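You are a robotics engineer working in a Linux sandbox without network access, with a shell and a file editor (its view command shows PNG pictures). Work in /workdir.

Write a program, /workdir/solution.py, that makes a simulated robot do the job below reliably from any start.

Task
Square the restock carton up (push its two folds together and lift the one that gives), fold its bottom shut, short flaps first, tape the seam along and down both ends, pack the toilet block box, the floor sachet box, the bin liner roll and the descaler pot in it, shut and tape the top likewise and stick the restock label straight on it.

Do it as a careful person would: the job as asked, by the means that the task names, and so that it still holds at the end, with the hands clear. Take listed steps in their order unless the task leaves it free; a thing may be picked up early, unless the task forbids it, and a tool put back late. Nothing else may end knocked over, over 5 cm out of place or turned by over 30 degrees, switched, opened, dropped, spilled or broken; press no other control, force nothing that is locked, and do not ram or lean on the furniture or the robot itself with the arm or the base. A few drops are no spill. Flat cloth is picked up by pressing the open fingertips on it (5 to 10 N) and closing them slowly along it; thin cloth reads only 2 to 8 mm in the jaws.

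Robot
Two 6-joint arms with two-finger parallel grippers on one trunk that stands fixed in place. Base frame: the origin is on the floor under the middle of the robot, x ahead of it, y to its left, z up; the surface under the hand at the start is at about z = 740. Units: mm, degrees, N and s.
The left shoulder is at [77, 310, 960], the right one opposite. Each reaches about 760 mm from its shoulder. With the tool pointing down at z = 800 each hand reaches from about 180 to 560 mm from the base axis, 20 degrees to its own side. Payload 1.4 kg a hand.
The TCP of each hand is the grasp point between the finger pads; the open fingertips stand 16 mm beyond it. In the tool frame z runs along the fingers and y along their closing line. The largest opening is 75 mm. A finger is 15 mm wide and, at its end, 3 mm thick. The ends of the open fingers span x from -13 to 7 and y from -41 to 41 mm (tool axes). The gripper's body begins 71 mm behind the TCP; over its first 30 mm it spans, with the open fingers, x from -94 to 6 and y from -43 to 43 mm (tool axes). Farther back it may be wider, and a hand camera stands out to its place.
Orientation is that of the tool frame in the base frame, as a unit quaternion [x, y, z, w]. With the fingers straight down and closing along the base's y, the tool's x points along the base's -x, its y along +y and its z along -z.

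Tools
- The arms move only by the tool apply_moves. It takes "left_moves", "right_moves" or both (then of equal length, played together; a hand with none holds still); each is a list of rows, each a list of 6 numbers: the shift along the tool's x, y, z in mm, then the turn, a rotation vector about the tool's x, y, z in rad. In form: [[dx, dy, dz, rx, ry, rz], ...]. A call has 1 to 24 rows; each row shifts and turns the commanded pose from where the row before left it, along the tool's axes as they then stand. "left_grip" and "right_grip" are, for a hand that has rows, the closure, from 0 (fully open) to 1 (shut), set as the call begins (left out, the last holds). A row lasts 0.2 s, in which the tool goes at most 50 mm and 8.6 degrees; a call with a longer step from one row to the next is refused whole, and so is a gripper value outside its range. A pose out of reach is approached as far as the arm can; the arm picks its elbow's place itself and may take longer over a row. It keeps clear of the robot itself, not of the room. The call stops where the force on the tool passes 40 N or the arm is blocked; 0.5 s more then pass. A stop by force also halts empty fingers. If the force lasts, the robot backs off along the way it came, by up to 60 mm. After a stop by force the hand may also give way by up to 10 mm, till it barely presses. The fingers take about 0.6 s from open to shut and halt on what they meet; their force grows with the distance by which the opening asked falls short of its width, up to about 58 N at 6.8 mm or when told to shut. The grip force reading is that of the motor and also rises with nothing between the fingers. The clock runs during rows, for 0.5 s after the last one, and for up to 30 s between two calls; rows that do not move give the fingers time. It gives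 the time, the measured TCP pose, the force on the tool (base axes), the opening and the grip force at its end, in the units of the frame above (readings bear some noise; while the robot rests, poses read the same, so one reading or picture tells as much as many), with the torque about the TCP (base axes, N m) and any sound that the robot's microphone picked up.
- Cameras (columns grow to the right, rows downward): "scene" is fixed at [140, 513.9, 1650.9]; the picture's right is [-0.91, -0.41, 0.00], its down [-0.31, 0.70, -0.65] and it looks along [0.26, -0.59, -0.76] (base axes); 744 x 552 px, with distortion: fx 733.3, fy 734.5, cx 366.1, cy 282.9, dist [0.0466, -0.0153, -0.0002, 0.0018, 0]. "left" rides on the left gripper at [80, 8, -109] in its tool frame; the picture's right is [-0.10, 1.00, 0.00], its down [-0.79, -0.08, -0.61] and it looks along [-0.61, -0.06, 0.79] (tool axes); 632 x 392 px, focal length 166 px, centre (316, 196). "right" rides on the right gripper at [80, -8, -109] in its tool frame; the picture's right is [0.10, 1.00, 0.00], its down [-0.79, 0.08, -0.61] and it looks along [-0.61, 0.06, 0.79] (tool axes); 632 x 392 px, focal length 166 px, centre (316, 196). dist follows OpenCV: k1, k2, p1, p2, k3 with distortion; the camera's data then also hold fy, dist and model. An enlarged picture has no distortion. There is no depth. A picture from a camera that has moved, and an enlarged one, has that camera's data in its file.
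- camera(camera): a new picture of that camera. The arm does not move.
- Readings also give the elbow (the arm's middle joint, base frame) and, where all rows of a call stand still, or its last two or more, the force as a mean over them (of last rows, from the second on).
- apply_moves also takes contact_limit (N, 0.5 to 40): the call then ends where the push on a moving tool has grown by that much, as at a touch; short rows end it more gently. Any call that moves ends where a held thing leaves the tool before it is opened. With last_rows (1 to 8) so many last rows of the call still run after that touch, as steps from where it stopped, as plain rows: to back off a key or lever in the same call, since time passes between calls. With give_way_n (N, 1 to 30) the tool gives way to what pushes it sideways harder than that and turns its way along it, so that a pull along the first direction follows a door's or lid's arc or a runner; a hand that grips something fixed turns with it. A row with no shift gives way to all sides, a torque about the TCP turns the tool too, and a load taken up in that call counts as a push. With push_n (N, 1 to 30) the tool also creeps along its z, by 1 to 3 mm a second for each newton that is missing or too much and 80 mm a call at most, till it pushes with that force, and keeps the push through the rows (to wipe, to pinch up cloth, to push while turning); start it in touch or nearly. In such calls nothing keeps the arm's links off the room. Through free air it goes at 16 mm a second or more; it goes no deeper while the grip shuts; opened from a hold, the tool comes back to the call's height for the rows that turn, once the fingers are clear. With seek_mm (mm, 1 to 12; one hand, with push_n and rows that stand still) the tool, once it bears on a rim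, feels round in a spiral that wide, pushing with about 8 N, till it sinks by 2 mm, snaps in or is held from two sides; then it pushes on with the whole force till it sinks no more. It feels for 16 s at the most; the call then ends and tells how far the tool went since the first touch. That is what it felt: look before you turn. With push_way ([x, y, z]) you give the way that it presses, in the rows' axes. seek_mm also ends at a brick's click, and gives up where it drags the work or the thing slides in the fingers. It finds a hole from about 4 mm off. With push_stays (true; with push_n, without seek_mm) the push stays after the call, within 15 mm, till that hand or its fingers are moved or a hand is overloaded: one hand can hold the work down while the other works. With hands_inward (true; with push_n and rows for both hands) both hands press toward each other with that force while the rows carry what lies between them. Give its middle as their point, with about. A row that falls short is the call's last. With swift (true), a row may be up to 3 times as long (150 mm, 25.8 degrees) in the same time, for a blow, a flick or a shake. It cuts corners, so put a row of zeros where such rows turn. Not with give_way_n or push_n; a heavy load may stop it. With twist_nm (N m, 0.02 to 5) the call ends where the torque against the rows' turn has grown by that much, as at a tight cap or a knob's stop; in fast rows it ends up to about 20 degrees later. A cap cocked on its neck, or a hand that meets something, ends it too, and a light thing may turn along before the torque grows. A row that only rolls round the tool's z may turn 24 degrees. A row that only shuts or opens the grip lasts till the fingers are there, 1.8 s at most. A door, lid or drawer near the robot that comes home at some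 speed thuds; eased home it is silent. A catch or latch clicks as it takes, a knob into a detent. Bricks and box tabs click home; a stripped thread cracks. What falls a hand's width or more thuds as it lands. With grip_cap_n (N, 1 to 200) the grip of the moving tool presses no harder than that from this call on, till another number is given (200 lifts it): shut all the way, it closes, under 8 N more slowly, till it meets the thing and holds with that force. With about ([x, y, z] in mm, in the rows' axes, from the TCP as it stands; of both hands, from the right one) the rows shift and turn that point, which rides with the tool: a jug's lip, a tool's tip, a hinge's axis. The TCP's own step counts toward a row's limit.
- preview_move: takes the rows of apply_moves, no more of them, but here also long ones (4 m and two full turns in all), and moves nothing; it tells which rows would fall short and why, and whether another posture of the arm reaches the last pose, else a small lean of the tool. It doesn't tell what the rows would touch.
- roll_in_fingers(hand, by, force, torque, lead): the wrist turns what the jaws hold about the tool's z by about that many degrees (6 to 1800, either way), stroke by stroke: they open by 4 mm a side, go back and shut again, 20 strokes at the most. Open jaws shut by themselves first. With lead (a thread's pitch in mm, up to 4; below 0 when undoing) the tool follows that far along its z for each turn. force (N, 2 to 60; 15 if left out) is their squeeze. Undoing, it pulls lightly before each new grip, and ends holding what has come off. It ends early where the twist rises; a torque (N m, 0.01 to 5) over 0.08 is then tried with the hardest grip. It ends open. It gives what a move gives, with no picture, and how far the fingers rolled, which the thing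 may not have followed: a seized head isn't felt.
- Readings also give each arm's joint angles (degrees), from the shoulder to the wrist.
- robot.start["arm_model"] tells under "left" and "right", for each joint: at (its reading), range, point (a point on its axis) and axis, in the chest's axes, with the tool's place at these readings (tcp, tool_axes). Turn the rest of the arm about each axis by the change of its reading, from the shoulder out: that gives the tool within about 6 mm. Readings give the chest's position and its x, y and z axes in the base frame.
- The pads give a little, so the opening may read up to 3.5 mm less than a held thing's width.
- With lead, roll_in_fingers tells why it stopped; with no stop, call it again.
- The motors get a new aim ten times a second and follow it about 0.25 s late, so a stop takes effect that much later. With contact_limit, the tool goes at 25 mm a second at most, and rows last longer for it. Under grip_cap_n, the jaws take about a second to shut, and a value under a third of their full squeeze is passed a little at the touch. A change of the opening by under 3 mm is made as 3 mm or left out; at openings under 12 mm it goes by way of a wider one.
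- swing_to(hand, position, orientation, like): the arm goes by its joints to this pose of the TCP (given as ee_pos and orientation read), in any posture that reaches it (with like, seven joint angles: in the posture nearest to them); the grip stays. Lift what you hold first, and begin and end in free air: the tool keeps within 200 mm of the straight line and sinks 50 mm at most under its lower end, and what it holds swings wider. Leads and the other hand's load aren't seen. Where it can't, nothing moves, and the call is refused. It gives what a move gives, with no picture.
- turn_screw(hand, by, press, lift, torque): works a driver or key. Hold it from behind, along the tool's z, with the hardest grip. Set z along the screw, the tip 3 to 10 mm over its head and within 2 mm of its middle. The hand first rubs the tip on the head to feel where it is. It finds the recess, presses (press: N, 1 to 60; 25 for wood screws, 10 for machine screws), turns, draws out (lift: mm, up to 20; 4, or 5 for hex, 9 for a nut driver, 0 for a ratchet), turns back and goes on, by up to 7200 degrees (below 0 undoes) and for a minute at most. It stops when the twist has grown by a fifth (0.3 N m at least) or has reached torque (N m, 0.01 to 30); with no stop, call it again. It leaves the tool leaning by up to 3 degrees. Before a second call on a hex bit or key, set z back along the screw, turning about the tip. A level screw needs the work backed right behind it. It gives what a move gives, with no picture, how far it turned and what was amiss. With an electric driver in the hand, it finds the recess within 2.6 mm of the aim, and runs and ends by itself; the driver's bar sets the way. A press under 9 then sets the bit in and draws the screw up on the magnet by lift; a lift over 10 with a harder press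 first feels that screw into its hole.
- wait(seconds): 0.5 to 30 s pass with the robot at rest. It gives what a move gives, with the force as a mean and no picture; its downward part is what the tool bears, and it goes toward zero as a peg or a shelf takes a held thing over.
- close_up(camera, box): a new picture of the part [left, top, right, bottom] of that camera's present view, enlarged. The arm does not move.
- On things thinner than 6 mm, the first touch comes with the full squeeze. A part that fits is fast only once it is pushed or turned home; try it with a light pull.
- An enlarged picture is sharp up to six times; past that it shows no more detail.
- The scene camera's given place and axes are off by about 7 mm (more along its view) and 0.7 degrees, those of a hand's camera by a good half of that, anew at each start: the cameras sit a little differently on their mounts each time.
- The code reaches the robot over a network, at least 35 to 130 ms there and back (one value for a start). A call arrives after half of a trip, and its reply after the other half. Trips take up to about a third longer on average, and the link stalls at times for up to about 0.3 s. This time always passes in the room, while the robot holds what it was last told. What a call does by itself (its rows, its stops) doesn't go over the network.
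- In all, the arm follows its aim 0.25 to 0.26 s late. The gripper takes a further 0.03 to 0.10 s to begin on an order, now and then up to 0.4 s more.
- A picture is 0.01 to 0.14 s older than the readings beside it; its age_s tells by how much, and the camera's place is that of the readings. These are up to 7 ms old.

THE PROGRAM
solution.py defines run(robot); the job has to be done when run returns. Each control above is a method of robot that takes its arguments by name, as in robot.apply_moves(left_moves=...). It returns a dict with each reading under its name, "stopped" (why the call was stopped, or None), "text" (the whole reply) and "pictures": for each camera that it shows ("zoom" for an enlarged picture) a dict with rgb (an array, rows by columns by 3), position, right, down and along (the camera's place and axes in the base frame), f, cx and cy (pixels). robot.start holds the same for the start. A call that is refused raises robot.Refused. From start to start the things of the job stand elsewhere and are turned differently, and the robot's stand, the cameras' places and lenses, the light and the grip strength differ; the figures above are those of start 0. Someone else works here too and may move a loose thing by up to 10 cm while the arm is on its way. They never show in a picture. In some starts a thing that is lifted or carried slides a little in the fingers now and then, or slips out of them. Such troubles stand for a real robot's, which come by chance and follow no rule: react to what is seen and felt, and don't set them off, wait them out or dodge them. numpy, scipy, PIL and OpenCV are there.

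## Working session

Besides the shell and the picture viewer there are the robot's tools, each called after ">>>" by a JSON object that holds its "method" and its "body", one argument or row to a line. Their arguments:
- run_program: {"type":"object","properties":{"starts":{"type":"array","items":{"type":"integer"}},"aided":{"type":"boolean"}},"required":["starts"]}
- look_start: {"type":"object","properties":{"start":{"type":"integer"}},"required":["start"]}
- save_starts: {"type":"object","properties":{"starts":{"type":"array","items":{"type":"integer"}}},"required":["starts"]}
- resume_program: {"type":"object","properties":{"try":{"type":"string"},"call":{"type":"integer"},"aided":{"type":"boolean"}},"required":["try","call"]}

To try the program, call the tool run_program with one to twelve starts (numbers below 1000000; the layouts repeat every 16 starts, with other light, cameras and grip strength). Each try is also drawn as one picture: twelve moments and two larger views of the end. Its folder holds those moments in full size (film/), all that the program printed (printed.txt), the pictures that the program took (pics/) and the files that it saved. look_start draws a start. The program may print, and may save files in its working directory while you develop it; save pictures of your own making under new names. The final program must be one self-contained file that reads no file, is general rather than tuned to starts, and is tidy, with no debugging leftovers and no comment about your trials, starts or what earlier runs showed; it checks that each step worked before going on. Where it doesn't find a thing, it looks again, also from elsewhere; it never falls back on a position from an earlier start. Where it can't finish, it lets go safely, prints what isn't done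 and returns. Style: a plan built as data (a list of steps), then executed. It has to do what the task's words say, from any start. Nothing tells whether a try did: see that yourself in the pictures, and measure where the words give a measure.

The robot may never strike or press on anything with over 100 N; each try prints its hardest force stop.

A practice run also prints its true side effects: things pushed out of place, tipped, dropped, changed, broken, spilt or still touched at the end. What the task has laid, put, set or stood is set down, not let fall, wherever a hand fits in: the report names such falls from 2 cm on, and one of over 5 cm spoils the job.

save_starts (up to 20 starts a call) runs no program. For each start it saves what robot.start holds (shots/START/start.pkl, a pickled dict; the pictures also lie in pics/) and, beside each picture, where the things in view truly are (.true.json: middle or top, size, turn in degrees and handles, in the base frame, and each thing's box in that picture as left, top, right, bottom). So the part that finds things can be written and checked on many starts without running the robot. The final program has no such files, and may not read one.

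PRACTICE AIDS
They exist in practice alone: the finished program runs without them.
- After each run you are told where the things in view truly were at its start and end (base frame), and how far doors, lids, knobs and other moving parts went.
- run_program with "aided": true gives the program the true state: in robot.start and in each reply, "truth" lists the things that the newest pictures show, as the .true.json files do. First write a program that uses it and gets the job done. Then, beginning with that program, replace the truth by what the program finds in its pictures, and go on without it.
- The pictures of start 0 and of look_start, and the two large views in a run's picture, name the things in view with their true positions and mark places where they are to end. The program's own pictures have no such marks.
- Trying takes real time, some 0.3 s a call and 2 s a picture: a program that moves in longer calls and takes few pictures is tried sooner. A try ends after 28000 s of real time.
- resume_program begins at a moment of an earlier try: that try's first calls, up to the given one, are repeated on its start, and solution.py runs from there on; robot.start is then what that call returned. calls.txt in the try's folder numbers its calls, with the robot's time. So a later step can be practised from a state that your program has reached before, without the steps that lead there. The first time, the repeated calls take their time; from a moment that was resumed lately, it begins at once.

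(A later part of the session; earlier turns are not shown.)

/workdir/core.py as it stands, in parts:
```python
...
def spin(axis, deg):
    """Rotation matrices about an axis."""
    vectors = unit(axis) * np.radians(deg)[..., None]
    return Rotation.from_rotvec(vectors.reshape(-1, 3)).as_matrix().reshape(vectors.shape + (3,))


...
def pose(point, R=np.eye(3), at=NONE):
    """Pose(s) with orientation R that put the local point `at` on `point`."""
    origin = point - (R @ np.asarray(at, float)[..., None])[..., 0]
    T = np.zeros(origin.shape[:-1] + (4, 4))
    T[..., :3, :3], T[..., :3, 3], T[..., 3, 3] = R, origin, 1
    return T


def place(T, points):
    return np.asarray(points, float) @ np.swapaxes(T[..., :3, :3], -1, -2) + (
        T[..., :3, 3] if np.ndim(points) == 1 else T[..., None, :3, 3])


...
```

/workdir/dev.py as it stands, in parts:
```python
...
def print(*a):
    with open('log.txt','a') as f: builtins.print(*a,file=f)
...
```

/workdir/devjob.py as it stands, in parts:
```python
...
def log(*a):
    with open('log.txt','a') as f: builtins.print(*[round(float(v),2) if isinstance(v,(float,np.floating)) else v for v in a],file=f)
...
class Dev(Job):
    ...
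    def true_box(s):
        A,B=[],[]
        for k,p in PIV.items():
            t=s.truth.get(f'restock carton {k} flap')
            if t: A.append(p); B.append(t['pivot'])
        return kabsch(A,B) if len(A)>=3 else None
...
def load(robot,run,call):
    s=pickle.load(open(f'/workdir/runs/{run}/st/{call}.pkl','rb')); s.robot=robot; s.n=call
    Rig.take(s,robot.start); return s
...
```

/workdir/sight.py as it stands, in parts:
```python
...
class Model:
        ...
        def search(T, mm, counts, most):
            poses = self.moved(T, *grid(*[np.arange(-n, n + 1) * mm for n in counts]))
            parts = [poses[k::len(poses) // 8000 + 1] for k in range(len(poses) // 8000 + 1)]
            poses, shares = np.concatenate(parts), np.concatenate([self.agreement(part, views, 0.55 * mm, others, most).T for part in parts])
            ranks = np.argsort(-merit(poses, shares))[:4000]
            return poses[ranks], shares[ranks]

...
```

```bash
cd /workdir; cat pic.py | head -20; cat all.sh; ./all.sh 10 238 246 | cut -c1-260;  ./all.sh 1 237 245 | cut -c1-260; python3 pic.py 10 243 245 2 0.9
```

```text
"""pic.py START first last [cols scale]: montage of the watch pictures of the newest run"""
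import sys,glob,os
from vis import *
d=sorted(glob.glob(f'/workdir/runs/*_start{sys.argv[1]}'))[-1]
a=sys.argv[2:]; fs=[f for f in sorted(glob.glob(d+'/w/*.png')) if int(a[0])<=int(os.path.basename(f)[:4])<=int(a[1])]
ims=[]
for f in fs:
    i=np.array(Image.open(f).convert('RGB')); cv2.putText(i,os.path.basename(f)[:-4].lstrip('0'),(5,35),0,1.2,(0,255,255),2); ims.append(i)
mont(ims,int(a[2]) if len(a)>2 else 4,'v/a.png',float(a[3]) if len(a)>3 else .5)
#!/bin/bash
# all.sh START first last : per-call readings of the newest run
d=$(ls -d /workdir/runs/*_start$1 | tail -1); awk -v a=$2 -v b=$3 '$1>=a && $1<=b' $d/all.txt | sed 's/\[ */[/g; s/\. /  /g; s/\.\]/]/g; s/  */ /g; s/-0\b/0/g'
238 493.0 | l [340 -14 895] e[-4 1 -2] P[0 0 0] F[1 0 4] w30 q[48 8 155 -55 77 -36] | r [440 -287 919] e[1 0 1] P[0 0 0] F[1 0 -3] w0 q[-21 47 75 80 32 -9]
239 495.5 | l [339 -14 894] e[-4 1 -3] P[0 0 0] F[1 1 3] w30 q[48 8 156 -56 77 -36] | r [435 -289 897] e[0 0 0] P[0 0 0] F[1 0 2] w0 q[-26 51 88 70 21 12]
240 497.6 | l [346 -31 863] e[-3 3 -4] P[0 0 0] F[-2 4 3] w30 q[49 20 153 -65 79 -35] | r [429 -272 867] e[0 -1 0] P[0 0 0] F[3 -5 -1] w0 q[-24 51 95 58 20 17]
241 499.0 | l [346 -32 864] e[-3 1 -3] P[3 -9 0] F[-3 12 1] w30 q[49 20 153 -65 79 -36] | r [428 -269 867] e[-1 1 0] P[-3 9 0] F[5 -11 -3] w0 q[-24 51 96 57 20 17]
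242 500.2 | l [352 -31 899] e[-4 1 -1] P[3 -9 0] F[-5 8 -5] w30 q[47 10 149 -50 75 -31] | r [435 -268 899] e[0 1 -1] P[-3 9 0] F[3 -10 -3] w0 q[-23 47 94 62 20 18]
244 501.8 | l [363 -46 962] e[-2 -15 28] P[3 -9 0] F[0 0 -1] w30 q[41 3 139 -36 62 -19] | r [437 -245 936] e[-7 22 2] P[-3 9 0] F[6 -5 -3] w0 q[-19 44 91 69 19 21]
246 503.4 | l [361 -49 968] e[-2 -4 7] P[0 0 0] F[4 -1 0] w50 q[42 3 139 -37 62 -20] | r [437 -246 937] e[-7 22 3] P[-3 9 0] F[3 -1 -2] w0 q[-19 44 91 69 19 21]
237 472.2 | l [426 1 896] e[1 1 -1] P[0 0 0] F[0 1 0] w30 q[34 16 143 -48 61 -42] | r [502 -278 895] e[1 1 -2] P[0 0 0] F[3 -3 -1] w0 q[-22 50 91 60 19 79]
238 474.2 | l [431 -18 867] e[1 1 0] P[0 0 0] F[-2 3 2] w30 q[36 26 140 -56 63 -41] | r [495 -260 862] e[-1 0 -5] P[0 0 0] F[2 -3 -3] w0 q[-20 52 97 47 19 86]
239 475.6 | l [431 -20 869] e[1 -2 2] P[3 -10 0] F[-5 12 1] w30 q[36 25 140 -56 63 -41] | r [494 -256 862] e[-2 3 -5] P[-3 10 0] F[6 -12 -4] w0 q[-20 51 98 45 19 87]
240 476.9 | l [435 -19 903] e[1 -1 3] P[3 -10 0] F[-5 8 -2] w30 q[34 18 137 -44 59 -36] | r [498 -256 893] e[-1 3 -7] P[-3 10 0] F[2 -8 -3] w0 q[-20 47 97 51 19 88]
242 478.7 | l [441 -18 936] e[1 -2 2] P[3 -10 0] F[-3 6 -4] w30 q[30 15 129 -31 50 -24] | r [504 -255 928] e[-1 3 -6] P[-3 10 0] F[1 -7 -4] w0 q[-19 43 95 55 19 89]
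243 480.5 | l [441 -17 943] e[-2 -1 -3] P[3 -10 0] F[-7 9 0] w30 q[25 20 122 -27 39 -4] | r [508 -253 939] e[-1 4 -7] P[-3 10 0] F[2 -8 -3] w0 q[-19 42 93 57 19 90]
245 482.4 | l [444 -17 937] e[-2 -2 -1] P[3 -10 0] F[-6 7 1] w30 q[22 28 119 -36 31 21] | r [513 -252 934] e[0 3 -4] P[-3 10 0] F[-1 -6 1] w0 q[-18 43 93 54 18 91]
```

View /workdir/v/a.png

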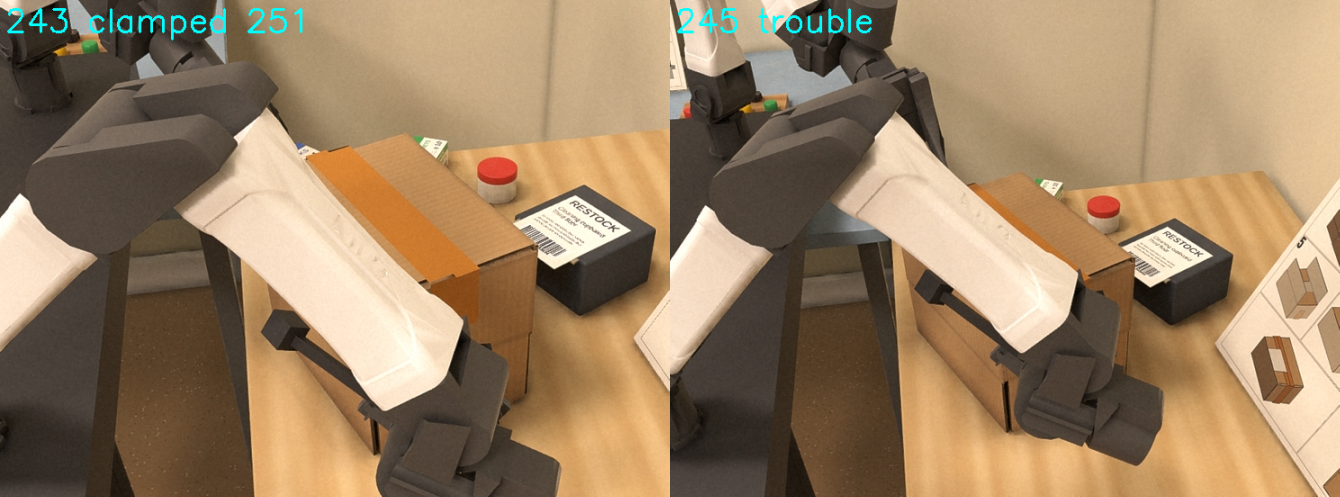

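```bash
cd /workdir; cat > m4.py <<'E'
from devjob import *
import glob,re
for d in sorted(glob.glob('runs/070_*')):
    L=open(d+'/log.txt').read().split('\n')
    for i,l in enumerate(L):
        if 'turn the carton right' in l:
            k=next((k for k in range(i,i+6) if L[k].startswith('clamped')),None)
            if k is None: continue
            n=int(re.search(r'#(\d+)',L[k]).group(1)); j=pickle.load(open(f'{d}/st/{n}.pkl','rb'))
            T=j.true_box(); T=T@pose(NONE,spin([1,0,0],180)); 
            if T[:3,0]@j.box[:3,0]<0: T=T@pose(NONE,spin(UP,180))
            I=np.linalg.inv(T)
            res='SLIP' if any('TROUBLE' in x for x in L[k:k+7]) else 'ok'
            print(d[-3:],res,L[k][8:11],'tilt',round(np.degrees(np.arccos(T[2,2]))),*[f'| {place(I,a.tip).round()} n_tool {((a.now[:3,:3].T@T[:3,0])*-a.side*57).round()} up_tool {(a.now[2,:3]*10).round()}' for a in j.arms])
E
python3 m4.py
```

```text
rt0 SLIP 248 tilt 14 | [123.  46.  -7.] n_tool [-20.   1.  53.] up_tool [-9.  4. -3.] | [-125.   52.  -11.] n_tool [  5. -36.  44.] up_tool [ 9. -2. -3.]
rt1 ok 245 tilt 14 | [123.  51.  -3.] n_tool [-18.   2.  54.] up_tool [-9.  4. -3.] | [-122.   57.  -14.] n_tool [  8. -33.  46.] up_tool [ 9. -2. -3.]
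t10 SLIP 251 tilt 0 | [126.  45.  23.] n_tool [-19.   1.  54.] up_tool [-9.  4. -3.] | [-125.   49.   23.] n_tool [ 34. -11.  44.] up_tool [ 6.  7. -3.]
t10 SLIP 251 tilt 0 | [126.  42.  22.] n_tool [-19.   2.  54.] up_tool [-9.  2. -3.] | [-125.   50.   22.] n_tool [39.  2. 42.] up_tool [ 3.  9. -3.]
t10 SLIP 251 tilt 0 | [127.  42.  23.] n_tool [-19.   2.  54.] up_tool [-9.  4. -3.] | [-124.   50.   21.] n_tool [ 34. -11.  45.] up_tool [ 6.  7. -3.]
t10 SLIP 251 tilt 0 | [126.  47.  21.] n_tool [-19.   2.  54.] up_tool [-9.  4. -3.] | [-125.   55.   22.] n_tool [38. -5. 42.] up_tool [ 5.  8. -3.]
t10 SLIP 251 tilt 0 | [126.  43.  23.] n_tool [-19.   1.  54.] up_tool [-9.  4. -3.] | [-124.   49.   21.] n_tool [ 34. -11.  45.] up_tool [ 6.  7. -3.]
t12 ok 249 tilt 11 | [125.  50.   0.] n_tool [-20.   1.  53.] up_tool [-9.  4. -3.] | [-123.   55.  -11.] n_tool [  5. -35.  44.] up_tool [ 9. -2. -3.]
t14 SLIP 246 tilt 14 | [124.  51.  -5.] n_tool [-18.   1.  54.] up_tool [-9.  4. -3.] | [-122.   54.  -11.] n_tool [ 13. -33.  45.] up_tool [ 8. -4. -5.]
rt3 ok 248 tilt 11 | [125.  49.   1.] n_tool [-20.   1.  53.] up_tool [-9.  4. -3.] | [-123.   53.  -10.] n_tool [  5. -36.  44.] up_tool [ 9. -2. -3.]
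rt9 SLIP 248 tilt 11 | [123.  53.  -2.] n_tool [-21.   1.  53.] up_tool [-9.  4. -3.] | [-125.   54.  -13.] n_tool [ 13. -32.  45.] up_tool [ 9. -0. -3.]
```

```bash
cd /workdir; show(){ awk -v a="^##### $2 " -v b="^##### $3 " '$0~a{p=1} $0~b{p=0} p' runs/070_start$1/log.txt | sed 's/\[ */[/g; s/\. /  /g; s/\.\]/]/g; s/  */ /g' ; }; show 0 13 19 | grep -E "#####|see|PRINT|pack |carry|in carton|^ \[" | cut -c1-120 | sed -E 's/ [a-z][BTW]-?[0-9]+//g' | head -90
```

```text
##### 13 stand it on its bottom t 453.6 call 237 cpu 31 real 1138
 see 20 carton 1 [407 -129 825] 123 [52 34] ERR [-1 4 -4] -0.7
 [465 -94 840] hd 125 z [-60 -41 68]
 [408 -139 821] hd 102 z [-36 -9 93]
 see 21 carton 1 [433 -132 793] 101 [69 25] ERR [1 2 0] -0.9
##### 14 spread the long top flaps t 480.6 call 251 cpu 33 real 1204
 see 22 carton 1 [422 -134 793] 98 [42 18] ERR [-9 -0 0] -3.9
 see 23 carton 1 [434 -137 793] 101 [52 31] ERR [3 -3 0] -0.9
 [433 -134 793] hd 102 z [-0 0 100]
 [426 -134 793] hd 101 z [0 0 100]
##### 15 pack the toilet block box t 514.5 call 264 cpu 35 real 1267
 pack toilet block box score 1.04 right
 see 24 toilet block box 1 [337 152 760] 30 [78 66] ERR [2 3 0] -0.7
 [426 -133 793] hd 101 z [0 0 100] ('toile', [335.0, 149.0, 760.0], 31.0, 0) ('f
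 see 25 carton 1 [440 -132 793] 104 [45 15] ERR [14 1 0] 2.7
 see 26 carton 1 [429 -135 793] 101 [62 26] ERR [4 -1 0] 0.5
 [426 -134 793] hd 101 z [0 0 100] ('toile', [447.0, -80.0, 776.0], 102.0, 
 [427 -133 792] hd 101 z [-0 -1 100] ('toile', [453.0, -78.0, 767.0], 102.0,
 in carton toilet block box 0.18
##### 16 pack the floor sachet box t 557.5 call 286 cpu 39 real 1368
 pack floor sachet box score 0.82 left
 see 27 floor sachet box 1 [459 235 758] 58 [72 62] ERR [1 -2 0] 0.1
 [427 -133 792] hd 101 z [-0 -0 100] ('toile', [453.0, -78.0, 767.0], 102.0, 0) ('flo
 see 28 carton 2 [427 -135 793] 101 [56 30] ERR [-0 -1 1] -0.1
 [426 -135 793] hd 101 z [0 -0 100] ('toile', [453.0, -78.0, 767.0], 102.0,
 [426 -135 793] hd 101 z [1 0 100] ('toile', [453.0, -78.0, 767.0], 102.0, 0
 in carton floor sachet box 0.0
 see 29 floor sachet box 2 [460 -97 758] 102 [37 35] ERR [-19 85 -7] -10.2
 see 30 floor sachet box 4 [645 -303 758] 87 [41 32] ERR [166 -121 -7] -24.8
 see 31 floor sachet box 4 [638 -299 758] 87 [43 27] ERR [159 -117 -7] -25.2
 see 32 floor sachet box 4 [645 -263 758] 98 [35 19] ERR [166 -81 -7] -14.2
##### 17 pack the bin liner roll t 619.9 call 319 cpu 50 real 1496
 pack bin liner roll score 0.8 right
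 see 33 bin liner roll 1 [307 -772 758] 160 [71 46] ERR [3 -5 0] -0.3
 see 34 carton 1 [442 -123 793] 109 [53 22] ERR [16 11 0] 8.0
PRINT Could not pack the bin liner roll: the carton was not where it had been.
 [426 -135 793] hd 101 z [1 0 100]
 see 35 carton 1 [433 -132 793] 101 [66 18] ERR [7 3 0] -0.3
 see 36 carton 2 [428 -134 793] 102 [73 20] ERR [2 0 0] 0.8
##### 17 pack the bin liner roll t 678.8 call 350 cpu 55 real 1614
 pack bin liner roll score 0.8 right
 see 37 bin liner roll 1 [314 -774 758] 158 [74 39] ERR [8 -6 0] -0.6
 see 38 bin liner roll 1 [313 -773 758] 158 [76 45] ERR [7 -5 0] -0.6
 see 39 carton 1 [442 -122 793] 110 [51 24] ERR [16 12 0] 8.5
PRINT Could not pack the bin liner roll: the carton was not where it had been.
 [426 -135 793] hd 101 z [1 0 100]
 see 40 carton 2 [427 -131 793] 102 [67 23] ERR [1 3 0] 1.0
##### 17 pack the bin liner roll t 732.4 call 382 cpu 60 real 1713
 pack bin liner roll score 0.8 right
 see 41 bin liner roll 1 [308 -772 758] 158 [71 49] ERR [4 -4 0] -0.1
 see 42 carton 2 [436 -126 793] 105 [60 25] ERR [9 8 0] 3.8
 [426 -134 793] hd 101 z [0 0 100] ('toile', [453.0, -78.0, 767.0], 102.0, 
 [426 -134 793] hd 101 z [0 0 100] ('toile', [453.0, -78.0, 767.0], 102.0, 
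 [426 -134 792] hd 101 z [-0 -0 100] ('toile', [455.0, -77.0, 767.0], 102.0,
 in carton bin liner roll 0.0
 see 43 bin liner roll 2 [394 -99 758] 100 [79 40] ERR [-1 6 -7] 1.2
##### 18 pack the descaler pot t 780.6 call 408 cpu 65 real 1824
 pack descaler pot score 1.21 left
 see 44 descaler pot 1 [324 232 760] 1 [80 67] ERR [1 -4 0] -3.4
 [426 -134 793] hd 101 z [-0 -0 100] ('toile', [455.0, -77.0, 767.0], 102.0, 0) ('floo
 see 45 carton 2 [427 -136 793] 100 [56 35] ERR [1 -3 1] -0.2
 [426 -134 793] hd 101 z [-0 -0 100] ('toile', [455.0, -77.0, 767.0], 102.0
 [426 -134 792] hd 101 z [0 0 100] ('toile', [455.0, -77.0, 767.0], 102.0, 0
 in carton descaler pot 0.0
 see 46 descaler pot 2 [422 -201 760] -7 [71 23] ERR [2 -5 -8] 28.9
```

```bash
cd /workdir; cat sight.py | sed -n 1,400p
```

```text
from core import *
from functools import cached_property
# ---------------------------------------------------------------- pictures and self-calibration

ARM_DOUBT = np.r_[[3.0] * 6, [4] * 3, 3, 2.5, 5, [0.006] * 3]   # joint zeros, fingertips, camera mount
VIEW_DOUBT = np.r_[[0.4] * 3, [0.0025] * 3]                     # play in the joints
SLACK = np.r_[[2.0] * 3, [0.007] * 3]                           # how far a camera may be off after calibration
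PICTURE = np.array([632.0, 392.0])
LABEL_HEIGHT = TABLE + 75
MIDWAY = np.array([0.0, 15, 116, 49, 90, 0])                    # a posture in the middle of an arm's space
SURVEY = np.array([(-5, 15, 75, 70, 122, -100), (-25, -5, 82, 74, 115, -100), (-23, -5, 70, 70, 55, -30),
                   (-6, -30, 93, 56, 67, -61), (-15, -40, 138, 42, 43, -77), (-7, -44, 158, -10, 74, -60),
                   (52, -21, 159, 20, 131, -96), (28, 8, 128, 16, 110, -106), (24, 24, 91, 58, 97, -99),
                   (21, 20, 49, 72, 87, 43), (17, -12, 107, 15, 74, 94), (6, 1, 152, 7, 26, 106)], float)


def covered(rays, centres, radii):
    """Which unit rays from a camera meet one of these spheres, given in its frame."""
    far = np.linalg.norm(centres, axis=1)
    ahead = far > radii + 25
    return (rays @ centres[ahead].T > np.sqrt(far[ahead] ** 2 - radii[ahead] ** 2)).any(-1)


class View:
    """A picture from a hand's camera. It follows the arm's calibration."""

    def __init__(self, picture, arm, arms):
        self.arm, self.read, self.rgb, self.f = arm, arm.read, picture['rgb'], picture['f']
        self.middle = np.array([picture['cx'], picture['cy']]) - 0.5
        given = pose(np.array(picture['position']), axes(picture['along'], picture['right']))
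        self.mount = np.linalg.inv(arm.tool(arm.read, true=False)) @ given
        self.open = self.past(arms)

    @property
    def T(self):
        return self.arm.tool(self.read + self.arm.offset) @ self.arm.lens @ self.mount

    def past(self, arms):
        """Mask of the pixels that no part of the robot covers."""
        height, width = self.rgb.shape[:2]
        rays = unit(self.rays(np.dstack(np.meshgrid(np.arange(2, width, 4), np.arange(2, height, 4)))))
        robot = np.zeros(rays.shape[:2], bool)
        for arm in arms:
            centres, radii = arm.spheres(arm.q, arm.hand())
            robot |= covered(rays, place(np.linalg.inv(self.T), centres), radii + (4 if arm is self.arm else 20))
        robot = ndimage.binary_dilation(robot, iterations=2)
        return cv2.resize(np.uint8(~robot), (width, height), interpolation=cv2.INTER_NEAREST)

    def rays(self, pixels):
        return np.concatenate([(pixels - self.middle) / self.f, np.ones_like(pixels[..., :1])], -1)

    def pixels(self, points, frame=np.eye(4)):
        """Where points, given in one frame or in each of many, show in the picture."""
        lens = np.array([[self.f, 0, self.middle[0]], [0, self.f, self.middle[1]], [0, 0, 1]])
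        P = np.float32(lens @ np.linalg.inv(self.T)[:3] @ frame)
        rays = np.float32(points) @ np.swapaxes(P[..., :3], -1, -2) + P[..., None, :, 3]
        return (rays[..., :2] / rays[..., 2:].clip(1e-3)).clip(-999, 9999)

    @cached_property
    def colours(self):
        """For each pixel, the number of the likeliest colour."""
        tint = tints(cv2.GaussianBlur(self.rgb, (3, 3), 0.7)) - np.float32(self.arm.tint)
        odd = [(((tint - c[:3]) / c[3:]) ** 2).sum(-1) for c in np.float32(list(COLOURS.values()))]
        return np.uint8(np.argmin(odd + [np.full_like(odd[0], 14)], axis=0))

    @cached_property
    def edges(self):
        """For each pixel, the cosine and sine of twice the angle across an edge, scaled by how marked that is."""
        logs = cv2.GaussianBlur(np.log(self.rgb + np.float32(12)), (0, 0), 0.6)
        x, y = (cv2.Sobel(logs, -1, *way, scale=0.125) for way in ((1, 0), (0, 1)))
        strength = (x * x + y * y).sum(-1, keepdims=True)
        around = cv2.GaussianBlur(strength, (0, 0), 1.5)[..., None]
        return np.dstack([(x * x - y * y).sum(-1), (2 * x * y).sum(-1)]) / (0.4 * strength + around + 0.0015)

    def grain(self, blur):
        return cv2.GaussianBlur(self.edges, (0, 0), blur + 0.3) * np.hypot(1, blur / 1.2)

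    def drape(self, surface, *layers):
        """Layers of this picture as they lie on a grid of points."""
        where = self.pixels(surface)
        return [cv2.remap(layer, where, None, cv2.INTER_LINEAR) for layer in layers]


def surfaces():
    """Grids of points near which print can be expected: just over the table, and on a slope behind it."""
    x, y = np.mgrid[860:200:-1.2, 480:-560:-1.2]
    yield np.dstack([x, y, 0 * x + TABLE + 35])
    rise, turn = np.mgrid[380:0:-1.2, 40:-110:-0.1]
    yield level(turn) * (690 + 0.48 * rise[..., None]) + UP * (TABLE + 0.88 * rise[..., None])


def features(view, surface):
    """Pixels, rough places and descriptors of the marks that a view shows when draped over a surface."""
    grey, known = view.drape(surface, cv2.cvtColor(view.rgb, cv2.COLOR_RGB2GRAY), view.open)
    keys, looks = cv2.SIFT_create(1200, contrastThreshold=0.02).detectAndCompute(grey, cv2.erode(known, np.ones((9, 9))))
    if len(keys) < 8:
        return np.zeros((0, 2)), np.zeros((0, 3)), np.zeros((0, 128))
    cells = np.array([key.pt[::-1] for key in keys]).T
    places = np.stack([ndimage.map_coordinates(surface[..., k], cells, order=1) for k in range(3)], -1)
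    return view.pixels(places), places, np.sqrt(looks / looks.sum(1, keepdims=True))


def matches(one, other):
    """Pairs of features that look alike and agree, plane by plane, with a homography."""
    if not len(one[0]) or not len(other[0]):
        return
    alike = one[2] @ other[2].T * (spatial.distance.cdist(one[1], other[1]) < 160)
    second, first = -np.sort(-alike, axis=1)[:, 1::-1].T
    b = alike.argmax(1)
    a = np.flatnonzero((1 - first < 0.52 * (1 - second)) & (alike.argmax(0)[b] == np.arange(len(b))))
    while len(a) >= 7:
        agree = cv2.findHomography(one[0][a], other[0][b[a]], cv2.RANSAC, 2.0)[1].ravel() > 0
        if agree.sum() < 7:
            break
        yield from zip(a[agree], b[a[agree]])
        a = a[~agree]


def sightings(views):
    """For each sighting of a mark that three views or more show: view, mark and pixel; and the marks' rough places."""
    found, pairs = [], []
    for surface in surfaces():
        batch = [features(view, surface) for view in views]
        firsts = sum(len(f[0]) for f in found) + np.cumsum([0] + [len(f[0]) for f in batch])
        pairs += [(firsts[i] + a, firsts[k] + b) for i in range(len(views)) for k in range(i)
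                  for a, b in matches(batch[i], batch[k])]
        found += batch
    if len(pairs) < 300:
        raise Failed('too few marks are in view to calibrate the arms')
    pixels, places = (np.concatenate([f[k] for f in found]) for k in (0, 1))
    seen_in = np.concatenate([np.full(len(f[0]), k % len(views)) for k, f in enumerate(found)])
    links = sparse.coo_matrix((np.ones(len(pairs)), np.transpose(pairs)), (len(pixels),) * 2)
    marks = sparse.csgraph.connected_components(links, directed=False)[1]
    kept = np.bincount(marks)[marks] >= 3
    _, first, marks = np.unique(marks[kept], return_index=True, return_inverse=True)
    return seen_in[kept], marks, pixels[kept], places[kept][first]


def calibrate(arms, views):
    """Find each arm's joint zeros, shoulder place and camera mount, so that all views agree on where the
    marks in them lie (bundle adjustment). Returns the median miss in pixels."""
    seen_in, marks, pixels, places = sightings(views)
    owner = np.array([arms.index(view.arm) for view in views])
    reads, mounts, middles, focals = (np.array([getattr(view, name) for view in views])
                                      for name in ('read', 'mount', 'middle', 'f'))

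    def base(arm, errors):
        return errors[..., 6:9] + (arm.tool(MIDWAY, False) - arm.tool(MIDWAY + errors[..., :6], False))[..., :3, 3]

    def cameras(own):
        errors = own[:, :15] * ARM_DOUBT
        tools = np.array([shifted(arm.tool(reads + errors[:, :6], False), base(arm, errors)) for arm in arms])
        T = tools[owner, np.arange(len(views))] @ motion(errors[:, 9:]) @ mounts @ motion(own[:, 15:] * VIEW_DOUBT)
        return np.linalg.inv(T)[seen_in]

    def misses(T, moved):
        local = (T[:, :3, :3] @ (places + 500 * moved)[marks, :, None])[..., 0] + T[:, :3, 3]
        return middles[seen_in] + focals[seen_in, None] * local[:, :2] / local[:, 2:].clip(30) - pixels

    of_view = np.c_[15 * owner[:, None] + np.arange(15), 30 + np.arange(6 * len(views)).reshape(-1, 6)]
    of_mark = 30 + 6 * len(views) + np.arange(places.size).reshape(-1, 3)
    columns = np.repeat(np.c_[of_view[seen_in], of_mark[marks]], 2, axis=0)
    x = np.zeros(of_mark.max() + 1)
    for scale in np.r_[np.geomspace(40, 0.7, 10), [0.7] * 6]:
        own, moved = x[of_view], x[of_mark]
        T = cameras(own)
        miss = misses(T, moved)
        nudged = [misses(cameras(own + e), moved) for e in 1e-4 * np.eye(21)] + [misses(T, moved + e) for e in 1e-4 * np.eye(3)]
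        weight = 1 / np.sqrt(scale ** 2 + (miss ** 2).sum(1, keepdims=True))
        slopes = np.stack([(n - miss) * weight / 1e-4 for n in nudged], -1)
        J = sparse.csr_matrix((slopes.ravel(), columns.ravel(), np.arange(len(columns) + 1) * 24), (len(columns), len(x)))
        order = np.arange(len(x))[::-1]
        normal = (J.T @ J + sparse.identity(len(x))).tocsc()[order][:, order]
        x -= sparse.linalg.spsolve(normal, (J.T @ (miss * weight).ravel() + x * (np.arange(len(x)) < of_mark.min()))[order], permc_spec='NATURAL')[order]
    heights = (places + 500 * x[of_mark])[:, 2]
    trials = LABEL_HEIGHT + np.arange(-22, 22, 0.25)
    label = trials[np.exp(-(heights[:, None] - trials) ** 2 / 3).sum(0).argmax()]
    for arm, errors in zip(arms, x[:30].reshape(2, 15) * ARM_DOUBT):
        arm.offset, arm.base, arm.lens = errors[:6], base(arm, errors) + UP * (LABEL_HEIGHT - label), motion(errors[9:])
    return np.median(np.linalg.norm(miss, axis=1))


# ---------------------------------------------------------------- finding things

COLOURS = {  # log of red/green, blue/green and brightness, less the table's; then their spreads
    'table': (0, 0, 0, 0.02, 0.05, 0.3), 'card': (0.06, -0.01, -0.3, 0.03, 0.06, 0.45),
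    'white': (-0.15, 0.29, 0.3, 0.07, 0.12, 0.3), 'dark': (-0.13, 0.26, -0.9, 0.1, 0.15, 0.35),
    'blue': (-0.45, 0.9, -0.3, 0.25, 0.3, 0.5), 'green': (-0.7, -0.1, -0.3, 0.25, 0.2, 0.5),
    'yellow': (0.06, -1.2, -0.3, 0.07, 0.4, 0.4), 'red': (0.87, 0.15, -0.5, 0.2, 0.15, 0.4),
    'orange': (0.26, -0.42, -0.35, 0.07, 0.15, 0.4)}


def tints(rgb):
    return np.log(rgb + np.float32(6)) @ np.float32([[1, 0, 1 / 3], [-1, -1, 1 / 3], [0, 1, 1 / 3]])


def table_tint(views):
    """The table's colour as one camera renders it."""
    x, y = np.mgrid[300:660:8.0, -500:300:8.0]
    layers = [view.drape(np.dstack([x, y, 0 * x + TABLE]), view.rgb, view.open) for view in views]
    seen = tints(np.concatenate([rgb[known > 0] for rgb, known in layers]))
    seen = seen[(np.abs(seen - np.median(seen, 0)) < (0.1, 0.08, 0.5)).all(1)]
    return np.median(seen[seen[:, 0] - seen[:, 2] / 8 < np.percentile(seen[:, 0] - seen[:, 2] / 8, 60)], 0)


def rectangle(x0, x1, y0, y1, z):
    return np.array([(x0, y0, z), (x1, y0, z), (x1, y1, z), (x0, y1, z), (x0, y0, z)], float)


def circle(x, y, radius, z):
    return np.array([x, y, z]) + radius * level(np.arange(0, 361, 20))


def filled(outline):
    """Points spread over the inside of a closed outline."""
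    rim = dotted(outline, np.linalg.norm(np.diff(outline, axis=0), axis=1).sum() / 14)[0]
    middle = outline[1:].mean(0)
    return middle + np.r_[0.88 * (rim - middle), 0.5 * (rim[::2] - middle)]


def dotted(line, apart):
    """Points along a line of straight pieces, and its direction at each."""
    counts = np.maximum(np.linalg.norm(np.diff(line, axis=0), axis=1) / apart, 1).round().astype(int)
    points = [np.linspace(a, b, 2 * n + 1)[1::2] for a, b, n in zip(line, line[1:], counts)]
    return np.concatenate(points), np.repeat(unit(np.diff(line, axis=0)), counts, axis=0)


def sample(layer, where):
    return cv2.remap(layer, where, None, cv2.INTER_NEAREST if layer.dtype == np.uint8 else cv2.INTER_LINEAR)


def alignment(edges, ways):
    """How well the edges found in a picture run along these directions."""
    x, y = np.moveaxis(ways, -1, 0)
    return ((y * y - x * x) * edges[..., 0] - 2 * x * y * edges[..., 1]) / (x * x + y * y + 1e-3)


def hidden(eye, points, blocks):
    """Which points lie behind a block, seen from the eye."""
    behind = np.zeros(len(points), bool)
    for centre, R, half in blocks:
        start, way = (eye - centre) @ R, (points - eye) @ R + 1e-9
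        walls = np.array([(side * (half - 0.6) - start) / way for side in (-1, 1)])
        enter, leave = walls.min(0).max(1), walls.max(0).min(1)
        behind |= (enter < leave) & (enter < 1) & (leave > 0)
    return behind


class Model:
    """What a thing looks like, in its own frame: lines that show as edges, coloured points, and blocks that hide."""

    def __init__(self, lines, paint, blocks=()):
        self.radius = np.linalg.norm(np.concatenate(lines)[:, :2], axis=1).max()
        self.edges, self.ways = map(np.concatenate, zip(*[dotted(line, self.radius / 9) for line in lines]))
        self.spots = np.concatenate([points for _, points in paint])
        self.colours = np.concatenate([[list(COLOURS).index(colour)] * len(points) for colour, points in paint])
        self.blocks = blocks

    def in_sight(self, points, view, T, others):
        eye = view.T[:3, 3]
        return np.flatnonzero(~hidden(place(np.linalg.inv(T), eye), points, self.blocks) & ~hidden(eye, place(T, points), others))

    def agreement(self, poses, views, blur, others, most):
        """For each pose, the shares of the colours and of the edges that the views bear out. Each view may have its own poses."""
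        sums, random = np.zeros((2, 2, poses.shape[-3])), np.random.default_rng(0)
        for view, own in zip(views, np.broadcast_to(poses, (len(views), *poses.shape[-3:]))):
            middle = own[len(own) // 2]
            ray = view.T[:3, 3] - middle[:3, 3]
            scale = view.f / np.linalg.norm(ray)
            for kind, points in enumerate((self.spots, self.edges)):
                picks = random.permutation(self.in_sight(points, view, middle, others))[:most]
                if not len(picks):
                    continue
                where = view.pixels(points[picks], own)
                known = sample(view.open, where)
                if kind:
                    match = alignment(sample(view.grain(blur * scale), where), view.pixels(points[picks] + self.ways[picks], own) - where)
                else:
                    match = sample(view.colours, where) == self.colours[picks]
                counts = np.array([(match * known).sum(1), 0.8 * known.sum(1) + 0.2 * len(picks) / len(views)])
                sums[kind] += min(scale, 1.5) * unit(ray)[2] * counts / len(picks)
        return 0.8 * sums[:, 0] / sums[:, 1].clip(1e-6)

    def moved(self, T, x, y, turn):
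        """Poses off T in the table's plane; the turn is counted in mm at the rim."""
        return pose(T[:3, 3] + np.c_[x, y, 0 * x], spin(UP, np.degrees(turn / self.radius)) @ T[:3, :3])

    def polish(self, views, T, others):
        """Draw the lines onto the nearest edges, allowing each camera to be a little off. Returns the pose and its shares."""
        x, trials = np.zeros(3 + 6 * len(views)), np.r_[np.zeros((1, 9)), np.eye(9) * 0.2]
        doubt, across = np.r_[[20.0] * 3, np.ones(6 * len(views))], np.linspace(-2.5, 2.5, 31)[:, None]
        picks = [self.in_sight(self.edges, view, T, others) for view in views]
        for mm in np.geomspace(4, 0.8, 14):
            normal, pull, seen = np.diag(doubt ** -2), -x / doubt ** 2, []
            for k, view in enumerate(views):
                own = np.r_[0:3, 3 + 6 * k:9 + 6 * k]
                near, points = x[own] + trials, self.edges[picks[k]]
                poses = view.T @ motion(near[:, 3:] * SLACK) @ np.linalg.inv(view.T) @ self.moved(T, *near[:, :3].T)
                seen.append(poses[:1])
                if not len(points):
                    continue
                where = view.pixels(points, poses)
                ways = unit(view.pixels(points + self.ways[picks[k]], poses[0]) - where[0] + 1e-4)
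                side = ways[:, ::-1] * [1, -1] * (0.8 + mm * view.f / np.linalg.norm(place(T, points) - view.T[:3, 3], axis=1))[:, None]
                probes = np.float32(where[0] + across[..., None] * side)
                votes = alignment(sample(view.edges, probes), ways).clip(0) ** 2 * sample(view.open, probes) * np.exp(-across ** 2 / 2)
                weights = 0.3 * votes.sum(0) / (votes.sum(0) + 0.5)
                slopes = ((where[1:] - where[0]) * side).sum(-1) / (side ** 2).sum(-1) / 0.2
                normal[np.ix_(own, own)] += slopes * weights @ slopes.T
                pull[own] += slopes * weights @ ((votes * across).sum(0) / (votes.sum(0) + 1e-6))
            x += np.linalg.solve(normal, pull)
        return self.moved(T, *x[:3, None])[0], self.agreement(np.array(seen), views, 0.6, others, 400)[:, 0]

    def fit(self, views, guess, reach, swing, others=()):
        """The pose within `reach` mm and `swing` degrees of the guess that best fits the views, its shares and its merit."""
        def search(T, mm, counts, most):
            poses = self.moved(T, *grid(*[np.arange(-n, n + 1) * mm for n in counts]))
            parts = [poses[k::len(poses) // 8000 + 1] for k in range(len(poses) // 8000 + 1)]
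            poses, shares = np.concatenate(parts), np.concatenate([self.agreement(part, views, 0.55 * mm, others, most).T for part in parts])
            ranks = np.argsort(-merit(poses, shares))[:4000]
            return poses[ranks], shares[ranks]

        def merit(poses, shares):
            taken = clearance(poses[..., None, :3, 3], 0, others) < 0
            return shares.sum(-1) - taken - 0.02 * (((poses[..., :2, 3] - guess[:2, 3]) / reach) ** 2).sum(-1)

        first = np.clip(self.radius / 5, 8, 16)
        counts = np.ceil(np.r_[np.broadcast_to(reach, 2), np.radians(swing) * self.radius] / first)
        poses, found = search(guess, first, counts, 24 if counts[:2].prod() > 100 else 80)[0], []
        while len(poses) and len(found) < 7:
            near, shares = poses, None
            poses = poses[np.abs(place(poses, self.edges[::9]) - place(poses[0], self.edges[::9])).max((1, 2)) > 1.6 * first]
            for mm in np.geomspace(first / 2, 0.4 if len(views) > 8 else 2, 5 if len(views) > 8 else 3):
                near, shares = search(near[0], mm, (2, 2, 2 if swing else 0), 300)
            found.append((near[0], shares[0]) if len(views) > 8 else self.polish(views, near[0], others))
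        return max([(T, shares, merit(T, shares)) for T, shares in found], key=lambda fit: fit[2])


class Sight(Rig):
    """The robot with its hand cameras."""

    def snap(self, arm, box=(0, 0, *PICTURE)):
        reply = self.take(self.robot.close_up(camera=arm.name, box=[int(side) for side in box]))
        return View(reply['pictures']['zoom'], arm, self.arms)

    def survey(self):
        """Picture the table from many postures, high over it, and calibrate the arms by these views."""
        views = []
        for q in SURVEY:
            tracks = {arm: arm.tool(np.linspace(arm.joints(arm.aim)[0], q, 13)[1:]) for arm in self.arms}
            self.move(tracks, width=dict.fromkeys(self.arms, 0), mm=45, deg=8)
            self.take(self.robot.wait(seconds=0.5))
            views += [self.snap(arm) for arm in self.arms]
        if calibrate(self.arms, views) > 0.8:
            raise Failed('the pictures do not agree on where the arms are')
        for arm in self.arms:
            own = [view for view in views if view.arm is arm]
            arm.aim, arm.tint = arm.tool(arm.joints(arm.sent, true=False)[0] + arm.offset - arm.lead), table_tint(own)
            arm.eye, arm.focal = arm.lens @ own[0].mount, own[0].f
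        return views

    def glance(self, points, margin=25, arms=None):
        """Enlarged views of some points, from each hand camera that has most of them in sight as it stands."""
        views = []
        for arm in arms or self.arms:
            local = place(np.linalg.inv(arm.now @ arm.eye), points)
            pixels = PICTURE / 2 + arm.focal * local[:, :2] / local[:, 2:].clip(1)
            inside = (np.abs(pixels / PICTURE - 0.5) < 0.5).all(1)
            far = np.median(local[:, 2])
            if inside.mean() > 0.4 and far < 650:
                low, high = pixels[inside].min(0), pixels[inside].max(0)
                size = PICTURE * np.clip(((high - low + 2 * margin * arm.focal / far) / PICTURE).max(), 0.2, 1)
                corner = np.clip((low + high - size) / 2, 0, PICTURE - size)
                views.append(self.snap(arm, np.r_[corner, corner + size]))
        return views

    def lookout(self, arm, points, far, obstacles, avoid=()):
        """A pose from which the arm's camera has a steep and whole view of some points, unlike those to avoid.
        Returns it with its line of sight and its score."""
        aside, ahead, k = grid([-0.4, 0, 0.4], [-0.3, -0.1], np.flatnonzero(STANCES[:, 2, 2] < -0.4)[::2])
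        rays = (STANCES[k] @ unit(np.c_[ahead, aside, 0 * aside + 1])[..., None])[..., 0]
        steep = (rays[:, 2] < -0.6) & (rays[:, 2] > -0.95)
        for ray in avoid:
            steep &= rays @ ray < 0.9
        rays, middle, other, hand = rays[steep], points.mean(0), self.other(arm).body(berth=55), arm.hand()
        poses = pose(middle - far * rays, STANCES[k[steep]], arm.eye[:3, 3])
        scores = arm.rate(poses[:, None], [[*TRUNK, other, *obstacles]], hand).clip(None, 1.2)
        local = place(np.linalg.inv(poses @ arm.eye), points[::len(points) // 24 + 1])
        seen = (np.abs(arm.focal * local[..., :2]) < 0.46 * PICTURE * local[..., 2:]).all(-1)
        seen &= ~covered(unit(local), place(np.linalg.inv(arm.eye), hand[:, :3]), hand[:, 3] + 8)
        sight = middle - np.linspace(0.25, 0.9, 5)[:, None] * far * rays[:, None]
        scores = np.where(scores > 0.4, scores + 3 * seen.mean(1) + clearance(sight, 0, [other]).clip(None, 60) / 60, -9)
        scores -= np.linalg.norm((arm.joints(poses)[0] - arm.q) * SWEEP, axis=1) / 500
        return poses[scores.argmax()], rays[scores.argmax()], scores.max()
```

```bash
cd /workdir; cat ov2.py | head -30; C=2 S=1 python3 ov2.py 070_start0:34 070_start0:25 070_start0:22 070_start0:35
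```

```text
"""ov2.py RUN:n ...: overlay of saved sightings (cyan fit, red truth)"""
from devjob import *
from vis import mont
def truth_pose(d):
    T,Q=d['T'],d['Q']
    if Q is None or d['name']!='carton': return Q
    c=[Q@pose(NONE,R) for R in [np.eye(3),spin(UP,180),spin([1,0,0],180),spin([0,1,0],180)]]
    return max(c,key=lambda P:np.trace(P[:3,:3].T@d['guess'][:3,:3]))
def true_form(d):
    return d['form']
def overlay(d,full=0):
    ims=[]
    m=carton_model(d['guess'],d['form']) if d['name']=='carton' else MODELS[d['name']]
    for v in d['views'][:2]:
        im=v.rgb.copy()
        for T,c in((d['T'],(0,255,255)),(truth_pose(d),(255,0,0))):
            if T is None: continue
            vis=~hidden(place(np.linalg.inv(T),v.T[:3,3]),m.edges,m.blocks)
            for p in v.pixels(m.edges[vis],T): cv2.circle(im,(int(p[0]),int(p[1])),1,c,-1)
        im[v.open==0]//=2
        ims+=[im]+[np.uint8(np.linalg.norm(v.edges,axis=-1).clip(0,1)*255)[...,None].repeat(3,-1)]*full
    return ims
def get(a):
    r,n=a.split(':'); r=r if '_' in r else sorted(x for x in os.listdir('runs') if x.endswith('_start'+r))[-1]
    return pickle.load(open(f'runs/{r}/see/{n}.pkl','rb'))
if __name__=='__main__':
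    ims=[]
    for a in sys.argv[1:]: ims+=overlay(get(a),int(os.environ.get('E',0)))
    mont(ims,int(os.environ.get('C',2)),'v/a.png',float(os.environ.get('S',1)))
```

View /workdir/v/a.png

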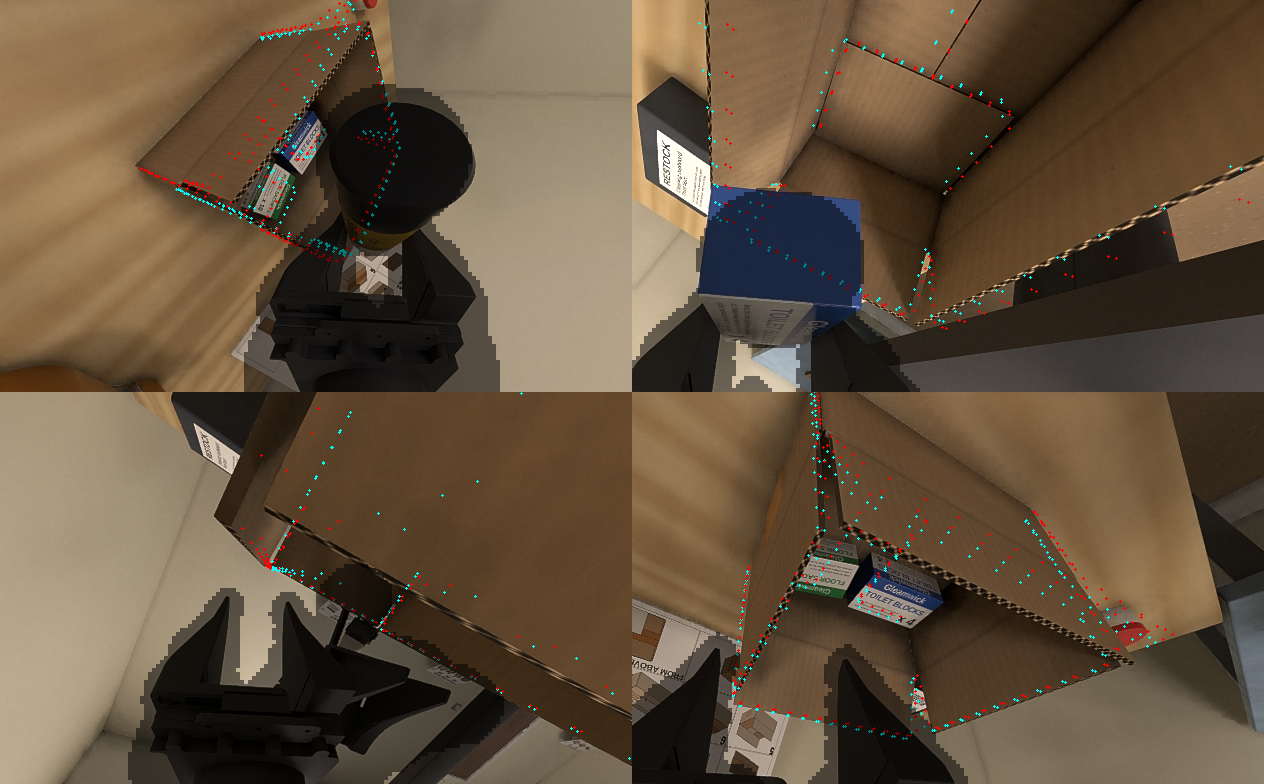

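```bash
cd /workdir; cat > m5.py <<'E'
import glob,re
for d in sorted(glob.glob('runs/070_*')):
    L=open(d+'/log.txt').read().split('\n'); k=None; o=[]
    for i,l in enumerate(L):
        if l.startswith('#####'): k=int(l.split()[1])
        if k in (5,14,20,6,21) and l.startswith(('spread','free')):
            e='B' if k<8 else 'T'
            g=lambda s:(re.search(r' %s%s(-?\d+)'%(s,e),L[i+1]) or [0,'?'])[1]
            o.append(f"{k}{l[0]}:{g('b')},{g('f')}" if k not in (6,21) else f"{k}:({g('l')},{g('r')},{g('b')},{g('f')})")
    print(d[-3:],*o)
E
python3 m5.py; grep -h "see .* carton" runs/070_start{1,3,12}/log.txt | awk '{print}' | sed 's/\[ */[/g; s/\. /  /g; s/\.\]/]/g; s/  */ /g' | grep -v flat | sed -E 's/ see //; s/carton//; s/\[[-0-9 ]+\] -?[0-9]+ //' | paste - - - | cut -c1-200
```

```text
rt0 5s:-31,-53 5f:-12,-23 6:(72,?,-12,-19) 14s:-15,-47 14f:-2,-21 21:(68,?,-1,-21)
rt1 5s:-44,-15 5f:-17,-1 6:(69,71,-17,-1) 14s:-53,-58 14f:-21,-20 21:(68,67,-22,-20)
t10 5s:-47,-13 5f:-21,-2 6:(70,71,-21,0)
t12 5s:-57,-56 5f:-27,-26 6:(72,68,-27,-25) 14s:-14,-45 14f:-2,-20 21:(68,66,-2,-20)
t14 5s:-43,-21 5f:-19,-7 6:(70,69,-19,-7) 14s:-18,-53 14s:-7,-29 14f:-7,-29
rt2 5s:-39,-33 5f:-17,-14
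rt3 5s:-40,-32 5f:-17,-13 6:(71,71,-17,-13) 14s:-15,-44 14f:-2,-19 21:(68,66,-2,-19)
rt9 5s:-48,-60 5f:-22,-28 6:(71,70,-22,-26) 14s:-57,-27 14f:-27,-11
6  2 [74 41] ERR [3 -4 -2] 0.4	7  1 [40 35] ERR [-1 -0 -2] 0.4	8  1 [66 38] ERR [3 -0 -0] 2.1
10  1 [36 34] ERR [8 -1 -0] 0.5	11  2 [65 31] ERR [5 -5 -0] 0.4	12  2 [65 21] ERR [4 -4 -0] -2.0
13  4 [70 32] ERR [1 -7 -0] 0.7	14  2 [62 37] ERR [3 -7 -1] 1.2	15  2 [68 35] ERR [-0 -2 -0] 0.5
16  2 [66 41] ERR [-4 -5 -0] 0.6	18  1 [60 33] ERR [2 -7 -0] 0.6	19  2 [76 38] ERR [0 -3 -0] 0.3
20  2 [65 27] ERR [-2 12 -4] 0.8	21  1 [38 25] ERR [-1 4 -4] -0.6	22  1 [39 27] ERR [1 1 -4] -0.7
23  1 [62 25] ERR [3 1 1] 1.2	24  1 [41 22] ERR [-15 6 0] -1.7	26  1 [57 23] ERR [6 -4 0] 0.1
29  2 [63 31] ERR [-3 -2 1] 0.5	36  1 [55 16] ERR [-0 1 1] -0.0	37  2 [62 21] ERR [-1 -4 0] -0.6
40  2 [64 28] ERR [-6 -2 0] 1.5	43  2 [64 21] ERR [-4 -1 1] 1.4	44  2 [66 27] ERR [-2 0 1] 0.7
45  2 [65 27] ERR [-0 -1 1] 0.3	46  2 [61 37] ERR [-2 -3 1] -0.3	47  2 [58 30] ERR [-2 3 0] -1.6
48  2 [64 34] ERR [-0 -6 1] -0.3	50  1 [62 30] ERR [-2 -1 0] -0.5	53  1 [54 25] ERR [2 -3 1] -0.6
54  1 [52 20] ERR [-2 4 1] -0.2	55  2 [59 22] ERR [2 -4 0] -0.9	3  1 [62 34] ERR [-2 3 -2] 0.8
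4  1 [50 32] ERR [-2 -4 -2] 0.7	5  1 [69 37] ERR [1 -1 0] 3.0	7  2 [47 45] ERR [-0 -1 -1] 4.6
8  2 [69 36] ERR [1 0 -0] 2.0	9  2 [70 28] ERR [-0 -1 -0] 0.9	10  2 [73 31] ERR [1 -4 -0] 0.2
11  2 [69 37] ERR [-1 1 -0] 0.9	12  2 [77 39] ERR [-4 -1 -0] 0.6	14  1 [68 33] ERR [1 -5 -0] 0.3
15  2 [71 36] ERR [1 -3 -0] 0.2	16  2 [69 28] ERR [-0 9 -3] -0.2	17  1 [49 32] ERR [-4 6 -4] -0.1
18  1 [63 31] ERR [-1 2 1] 0.8	19  1 [32 32] ERR [1 1 0] -0.3	20  2 [48 45] ERR [3 2 1] -0.3
22  1 [59 22] ERR [-1 -3 1] -1.1	25  1 [71 18] ERR [1 1 1] -0.4	30  1 [28 12] ERR [13 6 1] 2.2
31  1 [59 19] ERR [5 -1 1] 1.2	33  2 [69 32] ERR [4 1 1] -0.2	35  2 [64 20] ERR [8 3 1] 2.1
36  2 [69 28] ERR [6 3 1] 1.7	37  2 [66 22] ERR [3 -1 1] 1.4	38  2 [64 33] ERR [-3 1 1] -1.0
39  2 [67 34] ERR [-5 1 1] -0.8	40  2 [72 32] ERR [-1 -1 1] -0.5	42  1 [66 30] ERR [-2 -1 0] -1.2
44  2 [72 34] ERR [0 -1 1] -0.7	46  1 [61 24] ERR [-0 -1 1] -0.0	47  1 [63 23] ERR [-2 -2 1] -0.8
6  1 [68 29] ERR [1 4 -4] -1.3	7  1 [56 34] ERR [-1 9 -2] 0.6	8  1 [64 42] ERR [2 -1 0] 3.3
10  2 [43 37] ERR [0 -2 -1] 4.3	11  2 [62 36] ERR [2 -1 -0] 0.6	12  2 [59 28] ERR [6 1 -0] -1.6
13  2 [69 35] ERR [3 -4 -0] 1.3	14  2 [69 31] ERR [-0 1 -0] 0.6	15  2 [74 40] ERR [-4 -2 -0] 0.2
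17  1 [64 32] ERR [-6 1 -0] -0.4	18  2 [72 34] ERR [2 -2 -0] 0.2	19  2 [68 33] ERR [1 9 -4] -0.7
20  1 [43 29] ERR [7 -7 -4] -0.2	21  1 [54 29] ERR [1 -2 1] -1.7	22  1 [28 32] ERR [3 -0 1] 0.6
23  1 [51 32] ERR [3 -2 1] -1.5	25  1 [57 24] ERR [6 9 1] -5.4	28  2 [61 28] ERR [-1 -1 1] 0.9
31  1 [37 6] ERR [4 -4 1] 4.8	32  1 [59 17] ERR [-5 -2 1] -1.7	33  2 [60 23] ERR [-6 2 1] -1.1
35  2 [58 27] ERR [4 -1 1] 1.8	37  2 [55 26] ERR [7 3 1] 2.6	38  2 [51 22] ERR [12 7 1] 5.6
39  2 [65 37] ERR [-3 -0 1] -0.8	40  2 [72 36] ERR [-4 3 1] -1.4	41  2 [65 34] ERR [0 -1 1] -0.0
43  1 [61 27] ERR [-1 -1 1] -0.6	45  2 [65 34] ERR [-1 -1 1] -0.4	47  1 [55 27] ERR [-1 4 1] -0.1
48  1 [62 23] ERR [-4 4 1] -1.2		
```

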